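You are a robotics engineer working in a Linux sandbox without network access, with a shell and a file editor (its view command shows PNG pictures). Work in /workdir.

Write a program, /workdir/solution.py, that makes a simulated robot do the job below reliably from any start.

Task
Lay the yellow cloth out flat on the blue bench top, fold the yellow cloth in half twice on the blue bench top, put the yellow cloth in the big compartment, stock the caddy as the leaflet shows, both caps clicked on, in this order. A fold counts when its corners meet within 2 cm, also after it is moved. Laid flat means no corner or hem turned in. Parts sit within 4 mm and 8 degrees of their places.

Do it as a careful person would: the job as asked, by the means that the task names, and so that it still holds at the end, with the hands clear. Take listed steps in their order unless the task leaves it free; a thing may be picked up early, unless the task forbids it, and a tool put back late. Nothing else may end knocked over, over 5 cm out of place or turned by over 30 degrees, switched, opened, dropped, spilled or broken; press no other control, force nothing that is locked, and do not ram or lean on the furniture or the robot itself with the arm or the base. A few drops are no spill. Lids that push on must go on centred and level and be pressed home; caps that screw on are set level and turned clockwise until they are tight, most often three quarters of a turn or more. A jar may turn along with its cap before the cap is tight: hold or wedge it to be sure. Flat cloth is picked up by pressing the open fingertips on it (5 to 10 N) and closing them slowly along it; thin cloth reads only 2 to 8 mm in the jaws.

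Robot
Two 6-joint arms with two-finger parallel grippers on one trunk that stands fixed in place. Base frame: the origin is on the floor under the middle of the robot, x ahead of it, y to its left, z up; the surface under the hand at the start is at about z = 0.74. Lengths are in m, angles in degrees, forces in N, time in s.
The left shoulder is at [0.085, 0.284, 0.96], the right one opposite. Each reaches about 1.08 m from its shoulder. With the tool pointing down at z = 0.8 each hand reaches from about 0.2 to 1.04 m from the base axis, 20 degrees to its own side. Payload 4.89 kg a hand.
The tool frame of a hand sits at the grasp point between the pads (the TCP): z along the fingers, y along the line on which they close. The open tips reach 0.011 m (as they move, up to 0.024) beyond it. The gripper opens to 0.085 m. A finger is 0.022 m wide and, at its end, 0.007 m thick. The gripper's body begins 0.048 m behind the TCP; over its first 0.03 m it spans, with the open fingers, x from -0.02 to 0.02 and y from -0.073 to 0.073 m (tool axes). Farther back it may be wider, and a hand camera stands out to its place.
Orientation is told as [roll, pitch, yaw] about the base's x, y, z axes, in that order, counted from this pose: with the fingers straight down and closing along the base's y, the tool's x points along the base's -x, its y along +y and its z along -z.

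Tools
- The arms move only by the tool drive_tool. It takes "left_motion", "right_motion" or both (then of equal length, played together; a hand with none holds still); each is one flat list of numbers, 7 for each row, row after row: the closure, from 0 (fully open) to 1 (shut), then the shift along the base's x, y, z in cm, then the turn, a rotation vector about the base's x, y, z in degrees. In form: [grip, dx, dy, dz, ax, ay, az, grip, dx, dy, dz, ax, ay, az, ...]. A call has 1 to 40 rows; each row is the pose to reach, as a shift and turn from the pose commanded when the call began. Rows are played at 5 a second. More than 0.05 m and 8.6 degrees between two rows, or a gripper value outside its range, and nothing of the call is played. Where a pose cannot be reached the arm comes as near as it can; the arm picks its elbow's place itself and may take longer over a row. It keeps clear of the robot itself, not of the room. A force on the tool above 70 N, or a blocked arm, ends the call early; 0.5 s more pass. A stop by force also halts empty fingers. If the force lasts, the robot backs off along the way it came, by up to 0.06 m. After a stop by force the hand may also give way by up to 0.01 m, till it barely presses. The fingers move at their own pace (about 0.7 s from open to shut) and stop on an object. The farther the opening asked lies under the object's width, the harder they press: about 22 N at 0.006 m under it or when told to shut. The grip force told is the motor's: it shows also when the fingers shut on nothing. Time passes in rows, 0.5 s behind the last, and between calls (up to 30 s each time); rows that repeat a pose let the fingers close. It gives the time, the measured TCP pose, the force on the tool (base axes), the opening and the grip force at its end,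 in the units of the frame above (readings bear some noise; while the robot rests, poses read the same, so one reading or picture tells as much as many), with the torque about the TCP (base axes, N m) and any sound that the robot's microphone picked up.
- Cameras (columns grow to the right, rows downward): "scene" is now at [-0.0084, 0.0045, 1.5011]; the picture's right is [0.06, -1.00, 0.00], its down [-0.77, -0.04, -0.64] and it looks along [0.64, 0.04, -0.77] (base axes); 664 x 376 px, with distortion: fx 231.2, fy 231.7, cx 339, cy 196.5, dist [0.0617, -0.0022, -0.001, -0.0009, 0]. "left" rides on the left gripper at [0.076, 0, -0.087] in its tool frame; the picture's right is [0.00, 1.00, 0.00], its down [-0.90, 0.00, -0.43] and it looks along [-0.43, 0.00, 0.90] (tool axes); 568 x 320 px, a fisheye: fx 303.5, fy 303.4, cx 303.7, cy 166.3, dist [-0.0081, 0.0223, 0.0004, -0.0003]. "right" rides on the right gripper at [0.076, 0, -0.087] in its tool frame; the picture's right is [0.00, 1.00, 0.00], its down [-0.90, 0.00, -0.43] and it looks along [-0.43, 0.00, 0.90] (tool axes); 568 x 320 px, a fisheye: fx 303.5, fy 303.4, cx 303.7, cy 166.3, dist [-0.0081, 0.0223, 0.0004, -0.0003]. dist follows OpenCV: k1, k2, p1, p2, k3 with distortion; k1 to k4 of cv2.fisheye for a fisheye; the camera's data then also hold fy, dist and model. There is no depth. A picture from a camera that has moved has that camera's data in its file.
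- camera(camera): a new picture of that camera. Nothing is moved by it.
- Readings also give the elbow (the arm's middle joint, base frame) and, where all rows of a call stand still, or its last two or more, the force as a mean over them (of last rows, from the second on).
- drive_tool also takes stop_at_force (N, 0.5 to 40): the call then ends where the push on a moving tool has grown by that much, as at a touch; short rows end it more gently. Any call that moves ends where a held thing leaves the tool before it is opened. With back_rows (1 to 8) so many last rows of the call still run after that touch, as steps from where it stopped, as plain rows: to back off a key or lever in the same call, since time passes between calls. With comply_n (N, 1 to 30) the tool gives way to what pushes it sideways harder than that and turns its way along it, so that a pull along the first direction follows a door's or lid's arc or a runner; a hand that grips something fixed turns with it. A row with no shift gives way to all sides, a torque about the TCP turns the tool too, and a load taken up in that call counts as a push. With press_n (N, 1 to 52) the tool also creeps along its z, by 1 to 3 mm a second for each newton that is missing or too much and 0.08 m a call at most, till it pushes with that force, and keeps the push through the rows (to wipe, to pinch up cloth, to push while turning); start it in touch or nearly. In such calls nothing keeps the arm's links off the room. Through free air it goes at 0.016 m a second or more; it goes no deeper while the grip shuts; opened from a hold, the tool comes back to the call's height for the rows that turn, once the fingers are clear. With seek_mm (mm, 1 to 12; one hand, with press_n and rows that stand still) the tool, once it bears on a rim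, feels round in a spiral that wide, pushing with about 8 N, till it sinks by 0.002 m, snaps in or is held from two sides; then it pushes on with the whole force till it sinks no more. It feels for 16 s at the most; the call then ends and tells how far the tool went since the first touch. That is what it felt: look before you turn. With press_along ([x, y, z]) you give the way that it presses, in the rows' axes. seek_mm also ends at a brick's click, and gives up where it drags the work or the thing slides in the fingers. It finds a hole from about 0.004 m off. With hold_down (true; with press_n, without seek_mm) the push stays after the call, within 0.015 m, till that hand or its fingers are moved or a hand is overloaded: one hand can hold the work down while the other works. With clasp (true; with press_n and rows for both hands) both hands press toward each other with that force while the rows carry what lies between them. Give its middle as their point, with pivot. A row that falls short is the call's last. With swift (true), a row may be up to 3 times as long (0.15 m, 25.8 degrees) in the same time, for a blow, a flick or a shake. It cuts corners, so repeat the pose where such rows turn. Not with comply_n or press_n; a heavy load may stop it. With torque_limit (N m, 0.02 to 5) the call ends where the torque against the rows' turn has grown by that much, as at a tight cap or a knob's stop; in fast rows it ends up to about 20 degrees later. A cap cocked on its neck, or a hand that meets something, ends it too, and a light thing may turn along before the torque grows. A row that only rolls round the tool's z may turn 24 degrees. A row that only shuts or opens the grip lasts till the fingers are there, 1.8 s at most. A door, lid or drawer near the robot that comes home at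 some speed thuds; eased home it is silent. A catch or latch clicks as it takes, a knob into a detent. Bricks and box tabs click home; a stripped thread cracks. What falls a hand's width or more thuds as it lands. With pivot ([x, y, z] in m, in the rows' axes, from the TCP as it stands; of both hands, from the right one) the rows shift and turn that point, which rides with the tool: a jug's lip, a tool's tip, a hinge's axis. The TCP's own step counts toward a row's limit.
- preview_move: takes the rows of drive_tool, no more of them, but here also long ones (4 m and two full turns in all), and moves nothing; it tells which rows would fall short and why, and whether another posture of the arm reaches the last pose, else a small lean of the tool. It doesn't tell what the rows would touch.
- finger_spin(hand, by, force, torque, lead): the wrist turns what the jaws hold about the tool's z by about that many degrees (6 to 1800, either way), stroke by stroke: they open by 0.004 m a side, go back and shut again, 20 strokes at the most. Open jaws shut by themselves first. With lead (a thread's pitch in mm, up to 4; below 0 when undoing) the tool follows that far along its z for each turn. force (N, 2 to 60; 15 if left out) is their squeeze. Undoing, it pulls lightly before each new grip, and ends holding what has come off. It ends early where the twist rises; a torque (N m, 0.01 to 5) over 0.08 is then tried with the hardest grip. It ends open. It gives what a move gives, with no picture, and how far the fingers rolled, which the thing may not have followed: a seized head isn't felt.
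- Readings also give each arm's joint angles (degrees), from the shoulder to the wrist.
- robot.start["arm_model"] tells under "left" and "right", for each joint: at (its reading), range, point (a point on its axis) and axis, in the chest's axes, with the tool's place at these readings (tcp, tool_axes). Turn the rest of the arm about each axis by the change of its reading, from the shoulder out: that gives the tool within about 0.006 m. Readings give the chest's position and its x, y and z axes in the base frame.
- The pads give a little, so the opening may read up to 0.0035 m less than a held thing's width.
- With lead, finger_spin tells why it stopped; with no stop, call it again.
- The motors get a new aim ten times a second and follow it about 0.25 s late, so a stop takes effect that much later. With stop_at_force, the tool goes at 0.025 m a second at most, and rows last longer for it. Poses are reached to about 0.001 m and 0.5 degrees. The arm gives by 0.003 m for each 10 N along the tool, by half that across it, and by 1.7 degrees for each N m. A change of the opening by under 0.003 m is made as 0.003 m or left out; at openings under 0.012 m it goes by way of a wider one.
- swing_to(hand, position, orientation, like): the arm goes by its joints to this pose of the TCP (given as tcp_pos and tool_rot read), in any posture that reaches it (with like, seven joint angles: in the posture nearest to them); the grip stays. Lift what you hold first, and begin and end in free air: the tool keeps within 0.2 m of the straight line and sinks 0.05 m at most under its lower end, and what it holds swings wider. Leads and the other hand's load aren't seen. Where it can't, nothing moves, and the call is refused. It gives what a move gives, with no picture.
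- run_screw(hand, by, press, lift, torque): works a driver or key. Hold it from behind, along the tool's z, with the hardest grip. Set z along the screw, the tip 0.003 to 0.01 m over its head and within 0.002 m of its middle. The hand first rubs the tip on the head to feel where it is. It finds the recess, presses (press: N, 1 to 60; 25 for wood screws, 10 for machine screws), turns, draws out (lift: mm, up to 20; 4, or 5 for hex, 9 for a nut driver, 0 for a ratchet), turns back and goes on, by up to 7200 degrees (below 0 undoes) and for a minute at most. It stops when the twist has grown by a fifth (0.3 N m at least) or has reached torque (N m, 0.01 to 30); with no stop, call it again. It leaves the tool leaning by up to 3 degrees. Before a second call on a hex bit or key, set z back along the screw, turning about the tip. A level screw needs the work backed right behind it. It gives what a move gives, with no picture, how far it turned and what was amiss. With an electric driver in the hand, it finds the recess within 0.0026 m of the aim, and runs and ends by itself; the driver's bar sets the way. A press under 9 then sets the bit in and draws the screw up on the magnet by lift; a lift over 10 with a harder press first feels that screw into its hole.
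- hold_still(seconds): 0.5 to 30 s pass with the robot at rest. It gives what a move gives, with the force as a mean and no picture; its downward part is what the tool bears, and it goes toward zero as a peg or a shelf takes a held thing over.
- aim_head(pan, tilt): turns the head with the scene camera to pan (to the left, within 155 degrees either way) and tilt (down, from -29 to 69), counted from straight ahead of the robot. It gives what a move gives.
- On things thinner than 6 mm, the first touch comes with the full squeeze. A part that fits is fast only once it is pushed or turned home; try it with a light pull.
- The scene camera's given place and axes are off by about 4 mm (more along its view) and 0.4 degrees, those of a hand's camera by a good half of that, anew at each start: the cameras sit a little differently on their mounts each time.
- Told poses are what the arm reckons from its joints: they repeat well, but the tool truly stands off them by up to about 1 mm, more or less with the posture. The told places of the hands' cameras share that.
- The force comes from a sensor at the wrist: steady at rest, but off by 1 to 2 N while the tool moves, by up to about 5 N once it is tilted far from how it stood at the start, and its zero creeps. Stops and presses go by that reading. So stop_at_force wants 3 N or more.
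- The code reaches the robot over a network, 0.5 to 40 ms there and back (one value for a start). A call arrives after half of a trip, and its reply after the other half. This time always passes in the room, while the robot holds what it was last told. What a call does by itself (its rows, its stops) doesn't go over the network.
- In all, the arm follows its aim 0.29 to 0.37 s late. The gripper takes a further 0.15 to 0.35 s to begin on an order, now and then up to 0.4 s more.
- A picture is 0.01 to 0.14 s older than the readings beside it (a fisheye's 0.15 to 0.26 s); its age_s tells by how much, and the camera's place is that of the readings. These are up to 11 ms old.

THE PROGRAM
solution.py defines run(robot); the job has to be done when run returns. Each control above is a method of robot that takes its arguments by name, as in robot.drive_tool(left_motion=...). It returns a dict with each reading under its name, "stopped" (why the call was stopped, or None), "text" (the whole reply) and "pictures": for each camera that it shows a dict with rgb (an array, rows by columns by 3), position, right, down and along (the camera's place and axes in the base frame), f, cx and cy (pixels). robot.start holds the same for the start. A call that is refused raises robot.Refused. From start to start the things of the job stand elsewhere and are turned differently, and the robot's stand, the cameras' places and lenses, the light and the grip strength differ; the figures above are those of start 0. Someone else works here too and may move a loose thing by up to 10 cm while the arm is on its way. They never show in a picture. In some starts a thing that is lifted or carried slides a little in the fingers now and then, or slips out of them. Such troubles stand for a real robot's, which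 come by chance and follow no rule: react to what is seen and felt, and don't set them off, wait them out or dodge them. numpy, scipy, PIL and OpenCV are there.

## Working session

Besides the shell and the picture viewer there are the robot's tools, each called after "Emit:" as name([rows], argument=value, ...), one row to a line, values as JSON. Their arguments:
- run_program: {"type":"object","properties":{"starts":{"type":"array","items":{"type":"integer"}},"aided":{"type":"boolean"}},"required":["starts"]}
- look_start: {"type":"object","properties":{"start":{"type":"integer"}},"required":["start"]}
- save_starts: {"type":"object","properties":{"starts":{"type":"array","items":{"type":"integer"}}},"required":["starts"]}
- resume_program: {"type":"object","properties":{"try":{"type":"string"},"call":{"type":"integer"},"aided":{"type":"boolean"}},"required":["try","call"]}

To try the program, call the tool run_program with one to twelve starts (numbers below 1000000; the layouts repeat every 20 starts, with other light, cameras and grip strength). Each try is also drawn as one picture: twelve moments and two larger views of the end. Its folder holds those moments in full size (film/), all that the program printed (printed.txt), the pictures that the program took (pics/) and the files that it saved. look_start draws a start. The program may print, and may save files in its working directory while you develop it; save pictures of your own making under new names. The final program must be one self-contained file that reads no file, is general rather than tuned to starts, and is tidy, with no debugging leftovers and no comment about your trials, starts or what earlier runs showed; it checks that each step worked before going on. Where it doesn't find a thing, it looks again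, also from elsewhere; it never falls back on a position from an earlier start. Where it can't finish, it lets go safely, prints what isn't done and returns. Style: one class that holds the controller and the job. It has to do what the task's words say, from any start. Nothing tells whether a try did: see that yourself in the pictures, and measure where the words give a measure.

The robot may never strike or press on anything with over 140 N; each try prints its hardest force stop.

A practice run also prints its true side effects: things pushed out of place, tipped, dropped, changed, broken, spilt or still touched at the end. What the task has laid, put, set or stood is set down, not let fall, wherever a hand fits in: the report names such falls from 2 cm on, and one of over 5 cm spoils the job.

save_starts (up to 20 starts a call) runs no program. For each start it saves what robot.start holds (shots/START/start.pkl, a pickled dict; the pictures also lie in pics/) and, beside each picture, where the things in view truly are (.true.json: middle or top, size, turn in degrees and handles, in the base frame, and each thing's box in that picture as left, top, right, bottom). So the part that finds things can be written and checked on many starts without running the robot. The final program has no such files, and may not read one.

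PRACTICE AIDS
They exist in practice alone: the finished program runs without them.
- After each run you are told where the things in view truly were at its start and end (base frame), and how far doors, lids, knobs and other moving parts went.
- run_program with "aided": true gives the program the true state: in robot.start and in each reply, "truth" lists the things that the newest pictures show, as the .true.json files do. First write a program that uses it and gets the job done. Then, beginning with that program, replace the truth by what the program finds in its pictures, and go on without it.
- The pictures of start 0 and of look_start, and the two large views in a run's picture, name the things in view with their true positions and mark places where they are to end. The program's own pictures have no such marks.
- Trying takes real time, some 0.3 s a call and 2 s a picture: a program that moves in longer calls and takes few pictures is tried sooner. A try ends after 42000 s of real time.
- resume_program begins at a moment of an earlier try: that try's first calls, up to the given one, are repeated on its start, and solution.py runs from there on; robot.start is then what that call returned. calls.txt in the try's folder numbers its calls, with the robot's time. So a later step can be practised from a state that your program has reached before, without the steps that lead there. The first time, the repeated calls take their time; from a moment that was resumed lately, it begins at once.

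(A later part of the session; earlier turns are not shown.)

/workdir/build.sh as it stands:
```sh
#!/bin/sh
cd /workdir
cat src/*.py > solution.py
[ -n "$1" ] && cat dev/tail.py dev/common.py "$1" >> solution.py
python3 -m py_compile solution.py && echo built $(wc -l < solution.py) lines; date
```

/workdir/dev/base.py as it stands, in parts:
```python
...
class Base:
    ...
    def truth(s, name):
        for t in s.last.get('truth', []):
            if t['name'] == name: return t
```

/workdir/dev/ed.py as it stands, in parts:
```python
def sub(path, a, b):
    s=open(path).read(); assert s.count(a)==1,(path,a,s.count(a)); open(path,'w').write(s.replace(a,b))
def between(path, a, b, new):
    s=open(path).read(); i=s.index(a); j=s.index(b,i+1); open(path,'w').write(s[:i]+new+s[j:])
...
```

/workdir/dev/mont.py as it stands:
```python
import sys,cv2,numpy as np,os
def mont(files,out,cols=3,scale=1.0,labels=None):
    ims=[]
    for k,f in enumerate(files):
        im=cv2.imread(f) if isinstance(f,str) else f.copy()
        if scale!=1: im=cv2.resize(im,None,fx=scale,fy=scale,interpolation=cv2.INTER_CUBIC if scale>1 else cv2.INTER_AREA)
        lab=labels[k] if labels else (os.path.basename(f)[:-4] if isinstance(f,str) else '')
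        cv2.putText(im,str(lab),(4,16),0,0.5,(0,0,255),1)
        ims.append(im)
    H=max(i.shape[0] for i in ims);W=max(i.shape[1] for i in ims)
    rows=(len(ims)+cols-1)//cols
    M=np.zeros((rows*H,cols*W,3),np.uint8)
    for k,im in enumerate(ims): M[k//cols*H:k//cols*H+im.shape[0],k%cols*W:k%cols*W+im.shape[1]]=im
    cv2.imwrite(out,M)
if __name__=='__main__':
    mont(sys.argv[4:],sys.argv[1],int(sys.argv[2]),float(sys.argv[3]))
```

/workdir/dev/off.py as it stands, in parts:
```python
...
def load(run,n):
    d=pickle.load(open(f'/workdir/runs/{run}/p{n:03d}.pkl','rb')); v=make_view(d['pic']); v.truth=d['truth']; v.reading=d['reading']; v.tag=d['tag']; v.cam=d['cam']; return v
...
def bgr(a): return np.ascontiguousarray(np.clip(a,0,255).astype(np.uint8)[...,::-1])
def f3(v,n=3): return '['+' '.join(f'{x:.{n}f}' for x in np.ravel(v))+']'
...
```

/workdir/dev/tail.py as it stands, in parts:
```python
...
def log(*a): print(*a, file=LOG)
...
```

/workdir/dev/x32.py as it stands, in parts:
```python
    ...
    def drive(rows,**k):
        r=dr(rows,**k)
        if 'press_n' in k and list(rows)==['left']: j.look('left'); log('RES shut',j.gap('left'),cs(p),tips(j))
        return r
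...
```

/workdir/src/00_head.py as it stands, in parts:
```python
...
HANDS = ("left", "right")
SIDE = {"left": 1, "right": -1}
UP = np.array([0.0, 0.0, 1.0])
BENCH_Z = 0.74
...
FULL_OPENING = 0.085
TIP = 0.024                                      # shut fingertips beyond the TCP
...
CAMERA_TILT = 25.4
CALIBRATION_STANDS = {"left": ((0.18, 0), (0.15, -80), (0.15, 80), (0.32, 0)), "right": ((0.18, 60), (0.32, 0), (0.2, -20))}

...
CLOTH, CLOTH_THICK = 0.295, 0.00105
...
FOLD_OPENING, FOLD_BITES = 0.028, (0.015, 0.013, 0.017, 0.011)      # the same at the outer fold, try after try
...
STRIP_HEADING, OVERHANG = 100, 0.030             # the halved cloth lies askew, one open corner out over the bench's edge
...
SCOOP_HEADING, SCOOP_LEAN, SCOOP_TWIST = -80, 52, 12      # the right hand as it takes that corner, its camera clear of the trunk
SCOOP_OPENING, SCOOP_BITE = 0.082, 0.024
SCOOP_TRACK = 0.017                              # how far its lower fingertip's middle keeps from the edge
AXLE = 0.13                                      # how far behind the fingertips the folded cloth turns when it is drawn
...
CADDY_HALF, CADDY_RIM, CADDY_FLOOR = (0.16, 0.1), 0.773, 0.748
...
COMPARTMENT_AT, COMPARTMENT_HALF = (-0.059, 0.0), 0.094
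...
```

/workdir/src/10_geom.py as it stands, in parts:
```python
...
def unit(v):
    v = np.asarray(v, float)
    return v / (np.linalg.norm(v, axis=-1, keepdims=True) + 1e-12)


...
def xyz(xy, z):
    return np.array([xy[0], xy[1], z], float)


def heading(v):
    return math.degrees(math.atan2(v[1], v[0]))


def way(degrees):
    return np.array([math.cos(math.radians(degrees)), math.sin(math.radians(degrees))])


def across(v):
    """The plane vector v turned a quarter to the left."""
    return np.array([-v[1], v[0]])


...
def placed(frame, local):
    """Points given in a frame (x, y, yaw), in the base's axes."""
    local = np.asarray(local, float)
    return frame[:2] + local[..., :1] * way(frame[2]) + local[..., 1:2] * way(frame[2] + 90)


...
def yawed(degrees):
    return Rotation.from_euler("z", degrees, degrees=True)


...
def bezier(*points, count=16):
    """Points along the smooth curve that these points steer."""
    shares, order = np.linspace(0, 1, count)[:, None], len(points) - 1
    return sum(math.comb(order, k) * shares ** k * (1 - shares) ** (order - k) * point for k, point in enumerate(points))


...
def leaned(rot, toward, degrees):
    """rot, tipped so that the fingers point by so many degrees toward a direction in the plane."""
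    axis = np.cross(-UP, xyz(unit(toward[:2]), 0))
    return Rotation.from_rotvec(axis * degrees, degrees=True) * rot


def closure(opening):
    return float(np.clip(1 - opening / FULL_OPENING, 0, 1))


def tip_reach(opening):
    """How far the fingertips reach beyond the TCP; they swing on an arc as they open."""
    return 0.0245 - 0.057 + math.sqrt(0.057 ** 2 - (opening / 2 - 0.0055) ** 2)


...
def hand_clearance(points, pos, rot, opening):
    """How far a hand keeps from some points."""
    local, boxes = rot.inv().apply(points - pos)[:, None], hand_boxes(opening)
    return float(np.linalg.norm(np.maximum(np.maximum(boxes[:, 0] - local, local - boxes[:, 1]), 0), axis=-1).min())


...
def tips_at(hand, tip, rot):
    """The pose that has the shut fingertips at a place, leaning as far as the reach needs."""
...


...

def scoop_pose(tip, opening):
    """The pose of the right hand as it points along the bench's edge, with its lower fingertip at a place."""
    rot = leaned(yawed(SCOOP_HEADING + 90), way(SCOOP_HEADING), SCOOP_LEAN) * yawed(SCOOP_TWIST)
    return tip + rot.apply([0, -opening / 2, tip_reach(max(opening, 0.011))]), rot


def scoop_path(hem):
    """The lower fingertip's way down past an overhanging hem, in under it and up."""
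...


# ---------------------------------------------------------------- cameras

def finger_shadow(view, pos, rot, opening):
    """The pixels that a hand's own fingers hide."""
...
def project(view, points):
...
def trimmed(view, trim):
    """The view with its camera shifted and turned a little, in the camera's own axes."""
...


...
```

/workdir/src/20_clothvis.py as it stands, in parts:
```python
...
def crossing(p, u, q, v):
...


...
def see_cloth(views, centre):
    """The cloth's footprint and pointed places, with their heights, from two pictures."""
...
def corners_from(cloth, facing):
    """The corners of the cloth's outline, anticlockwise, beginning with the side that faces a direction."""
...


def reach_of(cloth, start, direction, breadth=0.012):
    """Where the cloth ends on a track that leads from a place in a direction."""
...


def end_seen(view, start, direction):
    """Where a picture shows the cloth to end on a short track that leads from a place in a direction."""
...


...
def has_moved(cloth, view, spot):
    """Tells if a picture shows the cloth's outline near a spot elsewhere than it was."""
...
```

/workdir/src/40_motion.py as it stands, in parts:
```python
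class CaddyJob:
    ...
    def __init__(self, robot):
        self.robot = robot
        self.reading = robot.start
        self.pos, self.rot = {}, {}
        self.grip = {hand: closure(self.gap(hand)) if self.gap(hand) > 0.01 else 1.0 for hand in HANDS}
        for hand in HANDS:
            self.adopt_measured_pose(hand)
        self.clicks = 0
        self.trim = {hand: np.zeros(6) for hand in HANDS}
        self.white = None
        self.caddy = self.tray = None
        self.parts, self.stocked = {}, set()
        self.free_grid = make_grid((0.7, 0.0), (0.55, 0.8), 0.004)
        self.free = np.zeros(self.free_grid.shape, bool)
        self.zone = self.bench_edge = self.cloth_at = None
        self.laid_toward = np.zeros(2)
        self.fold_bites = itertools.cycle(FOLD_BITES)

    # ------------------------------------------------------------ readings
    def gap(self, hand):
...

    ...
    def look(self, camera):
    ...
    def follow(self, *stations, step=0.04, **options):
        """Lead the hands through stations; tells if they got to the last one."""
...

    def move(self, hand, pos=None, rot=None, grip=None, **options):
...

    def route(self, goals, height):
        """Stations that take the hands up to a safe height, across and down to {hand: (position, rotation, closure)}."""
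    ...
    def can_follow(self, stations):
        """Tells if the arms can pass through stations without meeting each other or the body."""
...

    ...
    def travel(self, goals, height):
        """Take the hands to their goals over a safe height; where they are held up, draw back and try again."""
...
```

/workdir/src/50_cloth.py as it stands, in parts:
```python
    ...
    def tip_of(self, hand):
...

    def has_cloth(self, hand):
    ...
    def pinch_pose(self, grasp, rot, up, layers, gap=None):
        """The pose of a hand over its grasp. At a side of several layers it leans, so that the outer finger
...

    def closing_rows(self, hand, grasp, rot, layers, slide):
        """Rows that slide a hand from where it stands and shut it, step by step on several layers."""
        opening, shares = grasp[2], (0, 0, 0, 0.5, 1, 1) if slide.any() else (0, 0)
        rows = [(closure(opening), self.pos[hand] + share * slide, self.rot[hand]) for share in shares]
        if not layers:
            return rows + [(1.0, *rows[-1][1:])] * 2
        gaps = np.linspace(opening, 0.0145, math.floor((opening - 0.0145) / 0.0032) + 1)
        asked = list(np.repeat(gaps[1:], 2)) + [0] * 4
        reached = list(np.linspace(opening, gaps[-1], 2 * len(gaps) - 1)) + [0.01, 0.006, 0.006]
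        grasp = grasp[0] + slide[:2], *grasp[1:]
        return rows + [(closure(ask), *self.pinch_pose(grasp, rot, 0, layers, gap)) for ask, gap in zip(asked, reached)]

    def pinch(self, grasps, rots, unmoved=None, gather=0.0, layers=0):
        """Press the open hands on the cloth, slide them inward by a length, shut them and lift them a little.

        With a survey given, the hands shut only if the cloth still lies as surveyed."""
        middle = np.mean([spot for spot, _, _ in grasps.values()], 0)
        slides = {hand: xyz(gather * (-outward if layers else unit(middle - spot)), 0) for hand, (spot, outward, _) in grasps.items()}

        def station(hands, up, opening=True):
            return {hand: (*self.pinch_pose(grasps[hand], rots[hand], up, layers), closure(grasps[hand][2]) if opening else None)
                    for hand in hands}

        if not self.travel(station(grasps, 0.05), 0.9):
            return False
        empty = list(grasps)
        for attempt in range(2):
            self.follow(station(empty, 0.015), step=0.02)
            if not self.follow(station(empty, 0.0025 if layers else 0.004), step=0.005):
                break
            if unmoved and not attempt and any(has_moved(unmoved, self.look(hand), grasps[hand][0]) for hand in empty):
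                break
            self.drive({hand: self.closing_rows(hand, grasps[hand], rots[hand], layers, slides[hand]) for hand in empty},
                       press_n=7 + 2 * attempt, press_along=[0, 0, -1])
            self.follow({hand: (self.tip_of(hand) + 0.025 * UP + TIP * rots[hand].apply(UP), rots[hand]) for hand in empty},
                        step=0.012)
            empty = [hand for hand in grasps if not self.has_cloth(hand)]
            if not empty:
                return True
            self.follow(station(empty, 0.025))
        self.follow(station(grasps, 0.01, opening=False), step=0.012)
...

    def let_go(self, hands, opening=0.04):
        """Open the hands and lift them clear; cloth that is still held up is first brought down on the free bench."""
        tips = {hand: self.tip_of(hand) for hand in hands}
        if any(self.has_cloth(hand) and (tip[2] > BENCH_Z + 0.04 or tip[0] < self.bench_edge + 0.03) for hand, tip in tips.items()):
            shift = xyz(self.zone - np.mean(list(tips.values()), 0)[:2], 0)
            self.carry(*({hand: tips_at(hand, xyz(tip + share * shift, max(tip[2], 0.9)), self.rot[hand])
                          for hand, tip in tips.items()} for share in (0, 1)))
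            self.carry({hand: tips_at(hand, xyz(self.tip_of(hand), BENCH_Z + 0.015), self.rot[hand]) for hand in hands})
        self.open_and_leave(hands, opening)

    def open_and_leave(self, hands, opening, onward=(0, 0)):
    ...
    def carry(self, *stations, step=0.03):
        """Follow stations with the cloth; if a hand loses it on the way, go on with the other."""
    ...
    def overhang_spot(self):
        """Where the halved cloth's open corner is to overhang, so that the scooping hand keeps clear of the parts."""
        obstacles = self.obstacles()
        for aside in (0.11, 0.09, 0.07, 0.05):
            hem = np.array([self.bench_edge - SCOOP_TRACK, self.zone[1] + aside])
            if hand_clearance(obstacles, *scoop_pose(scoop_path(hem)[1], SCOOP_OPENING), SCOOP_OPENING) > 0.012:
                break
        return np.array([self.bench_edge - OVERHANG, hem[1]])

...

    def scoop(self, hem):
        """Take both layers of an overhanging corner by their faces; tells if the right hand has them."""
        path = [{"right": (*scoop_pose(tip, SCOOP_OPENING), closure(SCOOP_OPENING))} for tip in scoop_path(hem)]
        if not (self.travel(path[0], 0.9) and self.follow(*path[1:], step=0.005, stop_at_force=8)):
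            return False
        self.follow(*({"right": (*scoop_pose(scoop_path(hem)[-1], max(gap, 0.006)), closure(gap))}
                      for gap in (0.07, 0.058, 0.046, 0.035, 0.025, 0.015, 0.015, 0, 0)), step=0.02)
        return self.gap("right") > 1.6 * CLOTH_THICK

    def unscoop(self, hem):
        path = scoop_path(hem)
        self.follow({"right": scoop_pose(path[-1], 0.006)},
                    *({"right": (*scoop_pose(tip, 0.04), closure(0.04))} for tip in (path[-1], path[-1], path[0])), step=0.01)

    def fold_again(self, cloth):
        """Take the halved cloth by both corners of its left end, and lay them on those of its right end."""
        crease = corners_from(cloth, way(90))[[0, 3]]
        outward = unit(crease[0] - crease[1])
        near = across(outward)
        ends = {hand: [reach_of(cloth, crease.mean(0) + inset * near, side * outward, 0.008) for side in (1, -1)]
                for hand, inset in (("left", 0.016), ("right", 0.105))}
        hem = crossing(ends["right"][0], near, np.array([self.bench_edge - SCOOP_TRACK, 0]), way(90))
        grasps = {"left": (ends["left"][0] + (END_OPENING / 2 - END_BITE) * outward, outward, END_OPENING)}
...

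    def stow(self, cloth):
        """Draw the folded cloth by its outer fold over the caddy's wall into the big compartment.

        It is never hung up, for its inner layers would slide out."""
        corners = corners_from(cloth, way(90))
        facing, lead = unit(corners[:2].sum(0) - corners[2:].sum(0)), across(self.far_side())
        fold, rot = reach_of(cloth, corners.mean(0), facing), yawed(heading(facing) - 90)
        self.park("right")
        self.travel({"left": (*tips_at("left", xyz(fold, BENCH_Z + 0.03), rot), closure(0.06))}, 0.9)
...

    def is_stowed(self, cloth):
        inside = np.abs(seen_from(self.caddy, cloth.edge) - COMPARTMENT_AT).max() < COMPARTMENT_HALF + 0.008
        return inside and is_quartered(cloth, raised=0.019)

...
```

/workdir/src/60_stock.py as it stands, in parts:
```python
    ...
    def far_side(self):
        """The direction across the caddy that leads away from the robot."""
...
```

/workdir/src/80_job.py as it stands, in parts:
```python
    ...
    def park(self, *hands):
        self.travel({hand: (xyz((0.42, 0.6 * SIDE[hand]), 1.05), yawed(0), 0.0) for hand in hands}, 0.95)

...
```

```bash
cd /workdir && cat dev/off.py | head -30; ls shots | head -50 | tr '\n' ' '; python3 - <<'EOF'
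import json,glob,numpy as np
for s in range(20):
    T={}
    for f in glob.glob(f'/workdir/shots/{s}/pics/*.true.json'):
        d=json.load(open(f)); d=d if isinstance(d,list) else d.get('things',d)
        for t in d: T[t['name']]=t
    if s==0: print(list(T)); print({k:v for k,v in T[[k for k in T if 'tray' in k][0]].items() if k!='box'})
    c=[T[k] for k in T if k.endswith('caddy')][0]; tr=[T[k] for k in T if 'tray' in k][0]; b=T['blue bench top']
    g=lambda t:t.get('centre',t.get('top'))
    print(s,'e %.2f'%(g(b)[0]-.39),'caddy',np.round(g(c)[:2],3),c.get('turn',c.get('yaw')),'tray',np.round(g(tr)[:2],3),tr.get('turn',tr.get('yaw')))
EOF
grep -n "def obstacles" -A16 src/60_stock.py; grep -n "def far_side" -A6 src/60_stock.py; grep -n "def floor_at" -A8 src/*.py
```

```text
import sys,glob,pickle,os,importlib.util,numpy as np,cv2
sys.path.insert(0,'/workdir/dev')
from mont import mont
src=''.join(open(f).read() for f in sorted(glob.glob('/workdir/src/*.py')))
exec(compile(src,'src','exec'))
def load(run,n):
    d=pickle.load(open(f'/workdir/runs/{run}/p{n:03d}.pkl','rb')); v=make_view(d['pic']); v.truth=d['truth']; v.reading=d['reading']; v.tag=d['tag']; v.cam=d['cam']; return v
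def nums(run): return [int(os.path.basename(f)[1:-4]) for f in sorted(glob.glob(f'/workdir/runs/{run}/p[0-9]*.pkl'))]
def bgr(a): return np.ascontiguousarray(np.clip(a,0,255).astype(np.uint8)[...,::-1])
def f3(v,n=3): return '['+' '.join(f'{x:.{n}f}' for x in np.ravel(v))+']'
TN={'tube cap':'swab tube cap'}
def true_pose(v,name):
    t=v.truth.get(TN.get(name,name))
    if t is None or t['tilt']>5: return None
    return xyz(t['centre'],t['foot_top_z'][0]),UP
RUNS18=sorted(os.path.basename(d) for d in glob.glob('/workdir/runs/018_*'))
SPOTS=np.array([(0.1,0.03),(0.1,0.0),(0.1,0.06),(0.1,-0.025),(0.06,-0.035),(0.14,-0.035),(0.06,0.028),(0.14,0.028)])
_W={}
def prep(run,n):
    if run not in _W:
        V=[load(run,k) for k in ((2,4,6,8) if run<'019' else [n for n in nums(run)[:14] if 'calibrate' in load(run,n).tag and load(run,n).cam=='left'])]
        f,trim,_=fit_caddy(V,spot_caddy(V[1],(0.62,0.15),0.3),list(HOLES),0.008,True)
        _W[run]=(f,trim,np.median([[np.median(read_picture(v.rgb[...,k],project(trimmed(v,trim),np.insert(placed(f,SPOTS),2,INSERT_TOP,1)))) for k in range(3)] for v in V],0))
    f,trim,white=_W[run]; v=trimmed(load(run,n),trim); r=v.reading
    v.pos,v.rot,v.gap=np.array(r['left_tcp_pos']),Rotation.from_euler('xyz',r['left_tool_rot'],degrees=True),r['left_finger_gap']
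    v.valid=np.float32(~finger_shadow(v,v.pos,v.rot,v.gap))
    return study(v,white)
0 1 10 11 12 13 14 15 16 17 18 19 2 3 4 5 6 7 8 9 ['yellow cloth', 'blue bench top', 'big compartment', 'cleaning caddy', 'spray bottle', 'dust puffer', 'gel pot', 'key brush', 'swab tube', 'spray cap', 'swab tube cap', 'caddy leaflet', 'stock tray']
{'name': 'stock tray', 'centre': [0.468, 0.25, 0.746], 'size': [0.36, 0.09, 0.012], 'yaw': -90.0, 'tilt': 0, 'foot_top_z': [0.74, 0.752]}
0 e 0.39 caddy [0.645 0.232] -91.0 tray [0.468 0.25 ] -90.0
1 e 0.29 caddy [0.555 0.106] -93.0 tray [0.384 0.103] -90.0
2 e 0.44 caddy [0.703 0.2  ] -90.0 tray [0.518 0.2  ] -90.0
102:    def obstacles(self, *ignored):
103-        """Points on the parts, the tray, the caddy and the leaflet that stands behind it."""
104-        points = [mantle(PARTS[name], pose, np.linspace(0, PARTS[name].height, 12), 16)[0].reshape(-1, 3)
105-                  for name, pose in self.parts.items() if name not in ignored]
106-        points += [at_height(placed(self.caddy, rectangle(CADDY_HALF)), z) for z in (CADDY_RIM, CADDY_RIM - 0.015)]
107-        points += [at_height(placed(self.caddy, make_grid(INSERT_AT, INSERT_HALF, 0.012).xy.reshape(-1, 2)), INSERT_TOP)]
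108-        if self.tray is not None:
109-            points += [at_height(placed(self.tray, rectangle(np.subtract(TRAY_HALF, wall))), TRAY_RIM) for wall in (0, 0.003)]
110-        far = self.far_side()
111-        points += [[xyz(self.caddy[:2] + far * (0.12 + 0.37 * up) + across(far) * aside, BENCH_Z + up)
112-                    for up in np.arange(0.09, 0.28, 0.02) for aside in np.arange(-0.3, 0.31, 0.02)]]
113-        return np.vstack(points)
114-
115-    # ------------------------------------------------------------ stocking the caddy
116-
117-    def best_pose(self, choices, opening, floor, obstacles):
118-        """Of (cost, positions, rotation) for the left hand, the one that has the most room for the least cost."""
40:    def far_side(self):
41-        """The direction across the caddy that leads away from the robot."""
42-        side = way(self.caddy[2] + 90)
43-        return side * np.sign(side @ self.caddy[:2])
44-
45-    def floor_at(self, spot):
46-        """The height of what a part would stand on."""
src/60_stock.py:45:    def floor_at(self, spot):
src/60_stock.py-46-        """The height of what a part would stand on."""
src/60_stock.py-47-        for frame, middle, half, z in ((self.caddy, INSERT_AT, INSERT_HALF, INSERT_TOP),
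src/60_stock.py-48-                                       (self.caddy, (0, 0), CADDY_HALF, CADDY_FLOOR + 0.008),
src/60_stock.py-49-                                       (self.tray, (0, 0), TRAY_HALF, TRAY_FLOOR)):
src/60_stock.py-50-            if frame is not None and (np.abs(seen_from(frame, spot) - middle) < half).all():
src/60_stock.py-51-                return z
src/60_stock.py-52-        return BENCH_Z
src/60_stock.py-53-Traceback (most recent call last):
  File "<stdin>", line 8, in <module>
IndexError: list index out of range
```

```bash
cd /workdir && python3 - <<'EOF'
import json,glob,numpy as np
for s in range(20):
    T={}
    for f in glob.glob(f'/workdir/shots/{s}/pics/*.true.json'):
        d=json.load(open(f)); d=d if isinstance(d,list) else d.get('things',d)
        for t in d: T[t['name']]=t
    g=lambda k:(np.round(T[k].get('centre',T[k].get('top'))[:2],3),T[k].get('yaw')) if k in T else None
    print(s,'e %.2f r %.2f'%(T['blue bench top']['top'][0]-.39,T['blue bench top']['top'][1]-T['blue bench top']['size'][0]/2),'caddy',g('cleaning caddy'),'tray',g('stock tray'))
EOF
```

```text
0 e 0.39 r -0.45 caddy (array([0.645, 0.232]), -91.0) tray (array([0.468, 0.25 ]), -90.0)
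1 e 0.29 r -0.60 caddy (array([0.555, 0.106]), -93.0) tray (array([0.384, 0.103]), -90.0)
2 e 0.44 r -0.50 caddy (array([0.703, 0.2  ]), -90.0) tray (array([0.518, 0.2  ]), -90.0)
3 e 0.29 r -0.50 caddy (array([0.544, 0.219]), -92.0) tray None
4 e 0.34 r -0.60 caddy (array([0.609, 0.09 ]), -95.0) tray (array([0.418, 0.1  ]), -90.0)
5 e 0.44 r -0.45 caddy (array([0.708, 0.254]), -94.0) tray (array([0.533, 0.255]), -90.0)
6 e 0.34 r -0.50 caddy (array([0.613, 0.183]), -99.0) tray (array([0.418, 0.2  ]), -90.0)
7 e 0.39 r -0.60 caddy (array([0.644, 0.105]), -86.0) tray (array([0.468, 0.1  ]), -90.0)
8 e 0.39 r -0.60 caddy (array([0.656, 0.116]), -92.0) tray (array([0.468, 0.1  ]), -90.0)
9 e 0.39 r -0.60 caddy (array([0.661, 0.112]), -86.0) tray (array([0.468, 0.1  ]), -90.0)
10 e 0.29 r -0.50 caddy (array([0.55 , 0.198]), -85.0) tray (array([0.368, 0.2  ]), -90.0)
11 e 0.34 r -0.55 caddy (array([0.599, 0.152]), -94.0) tray (array([0.418, 0.15 ]), -90.0)
12 e 0.34 r -0.60 caddy (array([0.585, 0.112]), -90.0) tray (array([0.404, 0.105]), -94.0)
13 e 0.39 r -0.45 caddy (array([0.646, 0.258]), -93.0) tray (array([0.472, 0.264]), -89.0)
14 e 0.39 r -0.60 caddy (array([0.64 , 0.085]), -91.0) tray (array([0.468, 0.1  ]), -90.0)
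15 e 0.44 r -0.55 caddy (array([0.707, 0.141]), -81.0) tray (array([0.518, 0.15 ]), -90.0)
16 e 0.34 r -0.40 caddy (array([0.611, 0.313]), -88.0) tray (array([0.432, 0.31 ]), -93.0)
17 e 0.29 r -0.50 caddy (array([0.57 , 0.222]), 88.0) tray (array([0.368, 0.2  ]), -90.0)
18 e 0.39 r -0.50 caddy (array([0.65 , 0.216]), -90.0) tray (array([0.468, 0.201]), -89.0)
19 e 0.34 r -0.45 caddy (array([0.61 , 0.244]), -93.0) tray (array([0.418, 0.25 ]), -90.0)
```

```bash
cd /workdir && cp -r src tmp/src_bak059 && python3 - <<'EOF'
exec(open('/workdir/dev/ed.py').read())
between(H,'FOLD_OPENING, FOLD_BITES','STRIP_HEADING, OVERHANG','')
between(H,'SCOOP_HEADING, SCOOP_LEAN','AXLE = 0.13','''SCOOP_TRACK = 0.017                              # how far a lower fingertip that goes in under a corner keeps from the edge
''')
print(open(H).read()[1050:2600])
EOF
cat dev/ed.py
```

```text
                     # slack that each hand makes before two pinches at pointed places
END_OPENING, END_BITE = 0.034, 0.027             # a pinch at the end of the halved cloth, and how much it takes
STRIP_HEADING, OVERHANG = 100, 0.030             # the halved cloth lies askew, one open corner out over the bench's edge
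TRAIL = 0.131                                    # how far its open side ends behind the fingertips that draw it
SCOOP_TRACK = 0.017                              # how far a lower fingertip that goes in under a corner keeps from the edge
AXLE = 0.13                                      # how far behind the fingertips the folded cloth turns when it is drawn
LAYS = 24                                        # tries at laying it flat
SURVEY_HEIGHT = 0.33                             # the least height from which it is looked at

# Ways of laying the held cloth down: how far the fingertips are before their goal, how high, and how they lean back.
LAY_BY_POINTS = ((0.38, 0.32, 0), (0.38, 0.294, 0), (0.282, 0.27, 0), (0.13, 0.122, 0), (0.015, 0.015, 0), (0, 0.009, 0))
LAY_BY_HEM = ((0.315, 0.295, 0), (0.315, 0.269, 0), (0.257, 0.245, 0), (0.119, 0.111, 0), (0.015, 0.015, 0), (0, 0.005, 0))
LAY_BY_ONE_POINT = ((0.42, 0.43, 0), (0.39, 0.38, 0), (0.18, 0.17, 0), (0, 0.009, 0))
# The arc of the second fold: the share of the way, the fingertips' height, how far the right hand has rolled over,
# and how far the left one leans to let the right wrist pass.
FOLD_ARC = ((0.06, 0.04, 0, 6), (0.25, 0.085, 0, 12), (0.5, 0.108, 4, 
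def sub(path, a, b):
    s=open(path).read(); assert s.count(a)==1,(path,a,s.count(a)); open(path,'w').write(s.replace(a,b))
def between(path, a, b, new):
    s=open(path).read(); i=s.index(a); j=s.index(b,i+1); open(path,'w').write(s[:i]+new+s[j:])
H,G,V,M,C,K,J=('/workdir/src/'+f for f in ('00_head.py','10_geom.py','20_clothvis.py','40_motion.py','50_cloth.py','60_stock.py','80_job.py'))
```

```bash
cd /workdir && python3 dev/e18.py 048 051 | python3 -c "
import sys,re,numpy as np
R=[]
for l in sys.stdin:
    P=np.array([x.split(',') for x in re.findall(r'\(([^)]*)\)',l)],float); z=np.array(re.search(r'z \[(.*)\]',l)[1].split(),float)
    R.append((P[:2],P[2:4],np.c_[P[4:],z]))
def mx(C): return np.linalg.norm(C[:,None]-C,axis=-1).max()
def rep(n,f):
    v=np.sort([f(*r) for r in R]); print(n.ljust(22),'mean %.1f'%v.mean(),np.round(v[-8:]).astype(int))
rep('actual',lambda b,t,C:mx(C))
rep('no z',lambda b,t,C:mx(C[:,:2]))
def nodrift(b,t,C):
    C=C.copy(); C[:2,:2]-=C[:2,:2].mean(0); C[2:,:2]-=[3.6,3]; return C
def perfect(b,t,C):
    C=C.copy(); C[:2,:2]-=C[:2,:2].mean(0); C[2:,:2]-=C[2:,:2].mean(0); return C
rep('no B drift',lambda *r:mx(nodrift(*r))); rep('no B drift, no z',lambda *r:mx(nodrift(*r)[:,:2]))
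rep('perfect means',lambda *r:mx(perfect(*r))); rep('perfect, no z',lambda *r:mx(perfect(*r)[:,:2]))
T=np.array([C[2:,:2].mean(0) for b,t,C in R]); B=np.array([C[:2,:2].mean(0) for b,t,C in R]); print(T.mean(0),T.std(0),B.mean(0),B.std(0),(T-B).mean(0),(T-B).std(0))
"
```

```text
actual                 mean 16.5 [18 19 20 21 22 22 25 27]
no z                   mean 12.8 [14 16 17 17 18 21 23 25]
no B drift             mean 15.1 [16 17 17 17 18 19 22 28]
no B drift, no z       mean 11.2 [12 13 14 14 14 16 21 26]
perfect means          mean 13.1 [14 16 16 16 17 18 19 22]
perfect, no z          mean 8.7 [ 9 10 10 11 13 16 16 21]
[3.88 3.4 ] [4.2433006  4.83528696] [3.9  2.96] [3.64691651 4.29166634] [-0.02  0.44] [6.30155536 5.66625097]
```

```bash
cd /workdir && grep -n "RES held" -A3 runs/051_start112/log.txt | grep camera; cat > dev/hv.py <<'EOF'
exec(open('/workdir/dev/off.py').read())
import re
rows=[]
for s in sys.argv[2:]:
    run=f'{sys.argv[1]}_start{s}'; L=open(f'/workdir/runs/{run}/log.txt').read().split('\n')
    ns=[int(l.split()[0][1:]) for l in L if 'camera' in l and 'leave' in l and 'fold_again' in l][:2]
    ims=[]
    for n in ns:
        v=load(run,n); im=bgr(v.rgb)
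        for c in v.truth['yellow cloth']['own_corners']: cv2.circle(im,tuple(int(x) for x in project(v,np.array(c))),2,(0,0,255),-1)
        ims.append(im)
    rows.append(np.hstack(ims))
cv2.imwrite('/workdir/tmp/a.png',np.vstack(rows))
EOF
python3 dev/hv.py 051 112 104
```

```text
178-#137 camera left leave<fold_again
179-#138 camera right leave<fold_again
```

View /workdir/tmp/a.png

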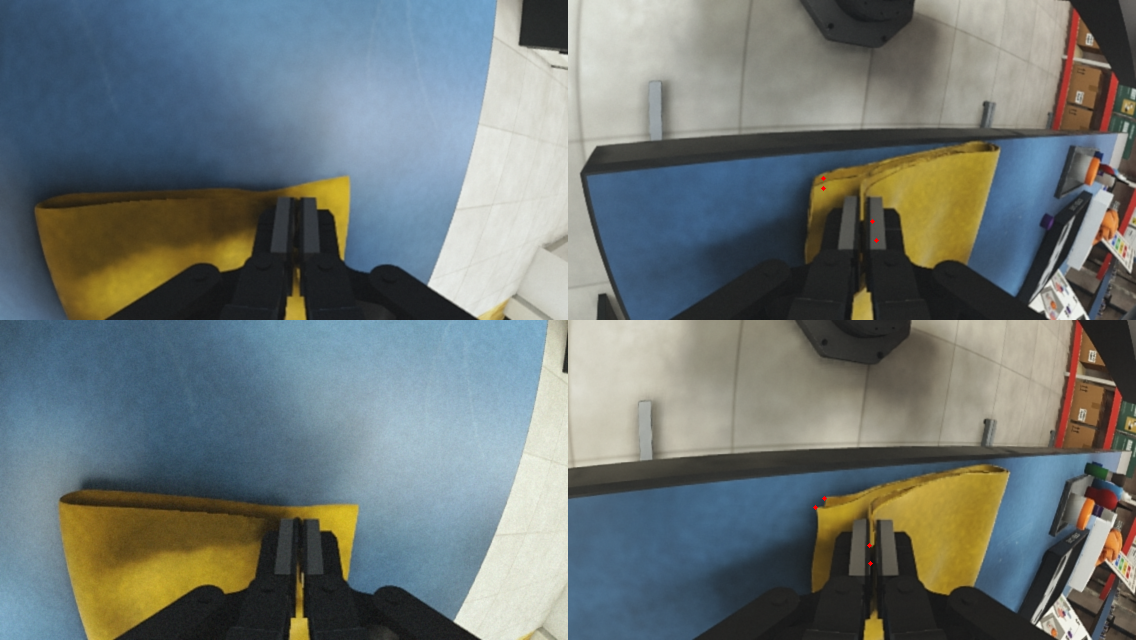

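```bash
cd /workdir && python3 - <<'EOF'
exec(open('/workdir/dev/ed.py').read())
sub(H,'''# The arc of the second fold''','''# Ways of a lower fingertip down past an overhanging corner, in under it and up: how far it is left of the cloth's side, how high.
HEM_SCOOP = ((0.014, 0.04), (0.014, -0.044), (-0.024, -0.044), (-0.024, -0.017), (-0.03, 0.002))
FOLD_SCOOP = ((0.012, 0.03), (0.012, -0.02), (-0.013, -0.02), (-0.013, 0.007))
# The arc of the second fold''')
sub(H,'((0.06, 0.04, 0, 6)','((0.1, 0.04, 0, 6)')
sub(H,'STRIP_HEADING, OVERHANG','END_EASE = 0.012                                 # how far that pinch gives way as it lifts, so as not to drag the cloth\nSTRIP_HEADING, OVERHANG')
between(G,'def scoop_pose','# ---------------------------------------------------------------- cameras','''def scooping(facing, lean, twist=0):
    """The rotation of a hand that leans over and points at a side of the cloth; a twist raises its camera."""
    return leaned(yawed(heading(facing) - 90), -facing, lean) * yawed(twist)


def lower_tip_at(tip, rot, opening):
    """The pose and closure of a scooping hand that has its lower fingertip at a place."""
    return tip + rot.apply([0, -max(opening, 0.006) / 2, tip_reach(max(opening, 0.011))]), rot, closure(opening)


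def hem_scoop(hem, openings=(0.082,), path=HEM_SCOOP):
    """The right hand's stations for getting in under the halved cloth's end."""
    return [{"right": lower_tip_at(xyz(hem + [0, aside], BENCH_Z + up), scooping(way(STRIP_HEADING), 52, 12), opening)}
            for aside, up in path for opening in openings]


def fold_scoop(corner, middle, facing):
    """The left hand's stations for getting in under the corner of the outer fold and along it to its middle."""
    tips = [xyz(corner + [0, aside], BENCH_Z + up) for aside, up in FOLD_SCOOP]
    return [{"left": lower_tip_at(tip, scooping(facing, 45), 0.045)} for tip in tips + [tips[-1] + xyz(middle - corner, 0)]]


''')
sub(M,'        self.fold_bites = itertools.cycle(FOLD_BITES)\n','')
between(C,'    def closing_rows','    def let_go','''    def closing_rows(self, hand, grasp, rot, layers, slide):
        """Rows that slide a hand from where it stands and shut it; on several layers it shuts step by step instead."""
        opening, shares = grasp[2], (0, 0, 0, 0.5, 1, 1) if slide.any() else (0, 0)
        rows = [(closure(opening), self.pos[hand] + share * slide, self.rot[hand]) for share in shares]
        if not layers:
            return rows + [(1.0, *rows[-1][1:])] * 2
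        gaps = np.linspace(opening, 0.0145, math.floor((opening - 0.0145) / 0.0032) + 1)
        asked = list(np.repeat(gaps[1:], 2)) + [0] * 4
        reached = list(np.linspace(opening, gaps[-1], 2 * len(gaps) - 1)) + [0.01, 0.006, 0.006]
        return rows + [(closure(ask), *self.pinch_pose(grasp, rot, 0, layers, gap)) for ask, gap in zip(asked, reached)]

    def pinch(self, grasps, rots, unmoved=None, gather=0.0, layers=0):
        """Press the open hands on the cloth, slide them toward each other by a length, shut them and lift them a little.

        With a survey given, the hands shut only if the cloth still lies as surveyed."""
        middle = np.mean([spot for spot, _, _ in grasps.values()], 0)
        slides = {hand: xyz(gather * unit(middle - spot), 0) for hand, (spot, _, _) in grasps.items()}
        lifts = {hand: xyz(-END_EASE * bool(layers) * outward, 0.025) for hand, (_, outward, _) in grasps.items()}

        def station(hands, up, opening=True):
            return {hand: (*self.pinch_pose(grasps[hand], rots[hand], up, layers), closure(grasps[hand][2]) if opening else None)
                    for hand in hands}

        if not self.travel(station(grasps, 0.05), 0.9):
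            return False
        empty = list(grasps)
        for attempt in range(2):
            self.follow(station(empty, 0.015), step=0.02)
            if not self.follow(station(empty, 0.0025 if layers else 0.004), step=0.005):
                break
            if unmoved and not attempt and any(has_moved(unmoved, self.look(hand), grasps[hand][0]) for hand in empty):
                break
            self.drive({hand: self.closing_rows(hand, grasps[hand], rots[hand], layers, slides[hand]) for hand in empty},
                       press_n=7 + 2 * attempt, press_along=[0, 0, -1])
            self.follow({hand: (self.tip_of(hand) + lifts[hand] + TIP * rots[hand].apply(UP), rots[hand]) for hand in empty},
                        step=0.012)
            empty = [hand for hand in grasps if not self.has_cloth(hand)]
            if not empty:
                return True
            self.follow(station(empty, 0.025))
        self.follow(station(grasps, 0.01, opening=False), step=0.012)
        self.let_go(grasps)
        return False

''')
sub(C,'''hand_clearance(obstacles, *scoop_pose(scoop_path(hem)[1], SCOOP_OPENING), SCOOP_OPENING) > 0.012''','''hand_clearance(obstacles, *hem_scoop(hem)[1]["right"][:2], FULL_OPENING) > 0.012''')
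between(C,'    def scoop(self','    def fold_again','''    def scoop(self, hem):
        """Take both layers of an overhanging corner by their faces; tells if the right hand has them."""
        path = hem_scoop(hem)
        if not (self.travel(path[0], 0.9) and self.follow(*path[1:], step=0.005, stop_at_force=8)):
            return False
        self.follow(*hem_scoop(hem, (0.07, 0.058, 0.046, 0.035, 0.025, 0.015, 0.015, 0, 0), HEM_SCOOP[-1:]), step=0.02)
        return self.gap("right") > 1.6 * CLOTH_THICK

    def unscoop(self, hem):
        self.follow(*hem_scoop(hem, (0, 0.04, 0.04), HEM_SCOOP[-1:]), *hem_scoop(hem, (0.04,), HEM_SCOOP[:1]), step=0.01)

''')
between(C,'    def stow(self','    def is_stowed','''    def slide_out(self, pin, corner, fold, facing):
        """Press the right hand on the folded cloth and slide it till the near corner of its outer fold overhangs the bench's
        edge where the left hand can get at it. The right hand goes on holding it down. Gives how far it went, or None."""
        def pose(up):
            return *tips_at("right", xyz(pin, BENCH_Z + up), leaned(yawed(heading(facing)), facing, 20)), closure(0.04)

        if not self.travel({"left": PARKED["left"], "right": pose(0.04)}, 0.9):
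            return None
        obstacles = self.obstacles()
        for aside in (0.0, 0.025, -0.025, 0.05, -0.05, 0.075, 0.1):
            shift = np.array([min(self.bench_edge - 0.026 - corner[0], 0), aside])
            path = fold_scoop(np.array([self.bench_edge - SCOOP_TRACK, corner[1] + aside]), fold + shift, facing)
            pinning = {"right": (pose(0.004)[0] + xyz(shift, 0), self.rot["right"])}
            if (hand_clearance(obstacles, *path[-1]["left"][:2], 0.045) > 0.012
                    and self.can_follow([{**station, **pinning} for station in self.route(path[0], 0.85) + path])):
                break
        self.follow({"right": pose(0.009)}, step=0.006)
        shares = [0, 0, 0, *np.linspace(0, 1, 2 + int(np.linalg.norm(shift) / 0.0035)), 1]
        rows = [(closure(0.04), self.pos["right"] + share * xyz(shift, 0), self.rot["right"]) for share in shares]
        self.drive({"right": rows}, press_n=6, press_along=[0, 0, -1], hold_down=True)
        return shift

    def take_by_fold(self, cloth):
        """Take all layers of the folded cloth by their faces, at the middle of its outer fold; gives the way it faces, or None."""
        corners = corners_from(cloth, way(90))
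        along = unit(corners[0] - corners[1])
        facing = across(along)
        fold = reach_of(cloth, corners.mean(0), facing)
        shift = self.slide_out(fold - 0.08 * facing + 0.02 * along, corners[1], fold, facing)
        if shift is None:
            return None

        def path(middle):
            return fold_scoop(crossing(middle, along, np.array([self.bench_edge - SCOOP_TRACK, 0]), way(90)), middle, facing)

        fold = fold + shift
        self.cloth_at = fold - CLOTH / 4 * facing, 0.2
        if self.travel({"left": lower_tip_at(xyz(fold + 0.014 * facing, BENCH_Z + 0.03), scooping(facing, 45), 0.045)}, 0.85):
            fold = end_seen(self.look("left"), fold, facing)
            bite, rot = xyz(fold + [0, FOLD_SCOOP[-1][0]], BENCH_Z + 0.011), scooping(facing, 40)
            if self.follow(*path(fold), step=0.005):
                self.follow(*({"left": lower_tip_at(bite, rot, gap)} for gap in (0.035, 0.025, 0.015, 0.015, 0, 0)), step=0.02)
        held = self.has_cloth("left") and self.gap("left") > 1.6 * CLOTH_THICK
        if not held:
            self.follow({"left": (None, None, closure(0.045))}, {"left": (self.pos["left"] + xyz(0.04 * facing, 0.03),)}, step=0.01)
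        self.move("right", self.pos["right"] + 0.05 * UP, step=0.01)
        self.park("right")
        return facing if held else None

    def stow(self, cloth):
        """Draw the folded cloth by its outer fold over the caddy's wall into the big compartment.

        It is never hung up, for its inner layers would slide out."""
        facing, lead = self.take_by_fold(cloth), across(self.far_side())
        if facing is None:
            return
        start, wall, middle = self.tip_of("left")[:2], self.caddy[:2] - CADDY_HALF[0] * lead, placed(self.caddy, COMPARTMENT_AT)
        first, last = start - AXLE * facing, wall - (AXLE + 0.06) * lead
        track = bezier(first, first + 0.05 * facing, last - 0.06 * lead, last, count=24)
        ways = np.vstack([facing, unit(track[2:] - track[:-2]), lead])
        bend = track + AXLE * ways
        heights = np.interp((wall - bend) @ lead, (0.06, 0.14), (CADDY_RIM + 0.035, BENCH_Z + 0.02))
        tips = [*np.c_[bend, heights], xyz(wall + 0.05 * lead, CADDY_RIM + 0.03), xyz(middle - 0.03 * lead, CADDY_RIM + 0.015),
                xyz(middle + 0.04 * lead, CADDY_FLOOR + 0.018), xyz(middle + 0.06 * lead, CADDY_FLOOR + 0.01)]
        if self.carry(*({"left": tips_at("left", tip, yawed(heading(forward) - 90))}
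                        for tip, forward in itertools.zip_longest(tips, ways, fillvalue=lead)), step=0.012):
            self.open_and_leave(["left"], 0.024)
        else:
            self.let_go(["left"])
        self.cloth_at = middle, 0.2

''')
sub(J,'''        self.travel({hand: (xyz((0.42, 0.6 * SIDE[hand]), 1.05), yawed(0), 0.0) for hand in hands}, 0.95)''','''        self.travel({hand: PARKED[hand] for hand in hands}, 0.95)''')
sub(H,'CALIBRATION_STANDS =','PARKED = {hand: (np.array([0.42, 0.6 * SIDE[hand], 1.05]), Rotation.identity(), 0.0) for hand in HANDS}\nCALIBRATION_STANDS =')
EOF
cat > dev/e21.py <<'EOF'
# offline: how well do the hand cameras show where the bottom half's end has gone?
exec(open('/workdir/dev/off.py').read())
import re
def pts(l): return np.array([x.split() for x in re.findall(r'\[([^\]]*)\]',l)],float)
for d in sorted(sum((glob.glob(f'/workdir/runs/{r}_*') for r in sys.argv[1:]),[])):
    run=os.path.basename(d); L=open(d+'/log.txt').read().split('\n')
    fits=[[np.array(x.split(),float) for x in re.findall(r'\[([^\]]*)\]',l)] for l in L if '.. fit_caddy' in l]; trim={'left':fits[1][1]/1000,'right':fits[2][1]/1000}
    sv=[]; hp=[]
    def V(n):
        v=load(run,n); v=trimmed(v,trim[v.cam]); r=v.reading; h=v.cam
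        v.valid=np.float32(~finger_shadow(v,np.array(r[h+'_tcp_pos']),Rotation.from_euler('xyz',r[h+'_tool_rot'],degrees=True),r[h+'_finger_gap'])); return v
    for l in L:
        if 'camera right view_cloth' in l: sv.append(int(l.split()[0][1:]))
        if 'camera' in l and 'leave<fold_again' in l: hp.append(int(l.split()[0][1:]))
        if len(hp)==2:
            vs=[V(n) for n in sv[-2:]]; C0=np.array(vs[1].truth['yellow cloth']['own_corners']); cloth=see_cloth(vs,C0[:,:2].mean(0))
            vl,vr=map(V,hp); hp=[]; C=np.array(vr.truth['yellow cloth']['own_corners']); B=np.argsort(C0[:,1])[:2]
            crease=corners_from(cloth,way(90))[[0,3]]; outward=unit(crease[0]-crease[1]); near=across(outward)
            g=[reach_of(cloth,crease.mean(0)+i*near,-outward,.008) for i in (.016,.105,.125)]
            side=reach_of(cloth,crease[1]+.018*outward+.02*near,-near,.004)
            dl=(end_seen(vl,g[0],-outward)-g[0])@outward; dr=[(end_seen(vr,x,-outward)-x)@outward for x in g[1:]]; dn=(end_seen(vl,side,-near)-side)@near
            dB=(C[B]-C0[B]).mean(0)[:2]
            print(run[9:].rjust(3),'true %5.1f %5.1f'%(1000*dB@outward,1000*dB@near),'| seen L %5.1f R %5.1f %5.1f  near %5.1f'%tuple(1000*np.r_[dl,dr,dn]),'| B0 vs goal %.1f %.1f'%tuple(1000*(C0[B,:2]-g[1])@outward),'z',f3(1000*(C[B,2]-.74),0))
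EOF
./build.sh && python3 dev/e21.py 048 051
```

```text
built 1860 lines
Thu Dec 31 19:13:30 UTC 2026
100 true   6.3   4.0 | seen L   2.8 R   0.0   9.2  near   4.0 | B0 vs goal 0.4 13.6 z [4 1]
102 true   0.9  -0.7 | seen L  -3.4 R   1.4   0.8  near   5.2 | B0 vs goal -2.2 1.7 z [1 6]
103 true  -0.5  -5.5 | seen L   5.4 R   0.0   1.2  near  -7.4 | B0 vs goal -1.7 1.6 z [6 6]
 93 true   6.8   3.8 | seen L   0.0 R   0.0   7.8  near   4.0 | B0 vs goal 2.8 7.9 z [7 1]
 95 true  -1.7   1.8 | seen L  -6.6 R   0.0  -1.4  near   1.8 | B0 vs goal 0.3 3.4 z [1 2]
 97 true   2.9  -1.0 | seen L   1.8 R   0.0   4.8  near  -1.2 | B0 vs goal 2.5 4.9 z [5 1]
 98 true   5.5   2.6 | seen L   4.6 R   0.0   5.4  near   2.2 | B0 vs goal 2.0 6.6 z [16 4]
 99 true   6.0   2.5 | seen L   5.2 R   0.0   9.0  near   0.6 | B0 vs goal -2.0 6.4 z [6 1]
104 true   9.2   5.9 | seen L  -8.4 R   4.6   7.0  near   8.2 | B0 vs goal 0.8 7.2 z [6 3]
105 true   5.5  -0.5 | seen L  -1.2 R   4.0   4.4  near  -5.8 | B0 vs goal -1.1 4.2 z [6 12]
105 true   4.7  -1.9 | seen L   2.4 R   4.8   7.0  near  -2.8 | B0 vs goal -1.9 3.4 z [6 4]
106 true   1.0  -3.2 | seen L   6.6 R   0.0   5.6  near  -5.6 | B0 vs goal -2.7 11.6 z [6 1]
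106 true   2.5  -0.5 | seen L   7.0 R   0.0   5.6  near  -6.4 | B0 vs goal -1.1 5.4 z [6 17]
107 true   1.2  -1.7 | seen L  -6.0 R   5.0   3.6  near  -3.0 | B0 vs goal 4.8 4.8 z [2 1]
107 true   6.6   5.4 | seen L -14.4 R   0.0   8.4  near   7.6 | B0 vs goal 4.3 8.4 z [10 6]
108 true   8.7   2.8 | seen L   7.2 R   0.0   7.6  near  -2.4 | B0 vs goal 0.9 1.4 z [1 2]
108 true   1.5  -0.3 | seen L  -2.2 R   0.0   2.4  near  -3.8 | B0 vs goal 1.6 4.6 z [5 7]
109 true   3.1   0.4 | seen L  -3.6 R   4.2   4.2  near  -2.2 | B0 vs goal -0.6 6.9 z [3 3]
110 true   8.1   5.7 | seen L  -2.4 R   0.0   7.6  near   4.6 | B0 vs goal -1.0 7.3 z [10 9]
110 true  -2.3  -1.6 | seen L   0.4 R   0.0  -1.6  near   0.6 | B0 vs goal -1.0 0.5 z [2 1]
111 true   7.7   6.3 | seen L   3.0 R   0.0   8.0  near   5.6 | B0 vs goal 0.6 4.1 z [14 1]
112 true   7.5   7.8 | seen L  -6.0 R   0.0   7.2  near   7.6 | B0 vs goal 2.1 6.2 z [11 4]
118 true   6.2   3.4 | seen L   3.4 R   0.0   8.6  near   3.8 | B0 vs goal 1.3 6.6 z [2 1]
121 true   5.8   1.0 | seen L   2.4 R   0.0   7.0  near  -1.6 | B0 vs goal -3.1 3.5 z [5 1]
121 true  -1.9   6.9 | seen L -15.0 R   4.4  -4.0  near   0.6 | B0 vs goal -3.1 3.0 z [1 10]
```

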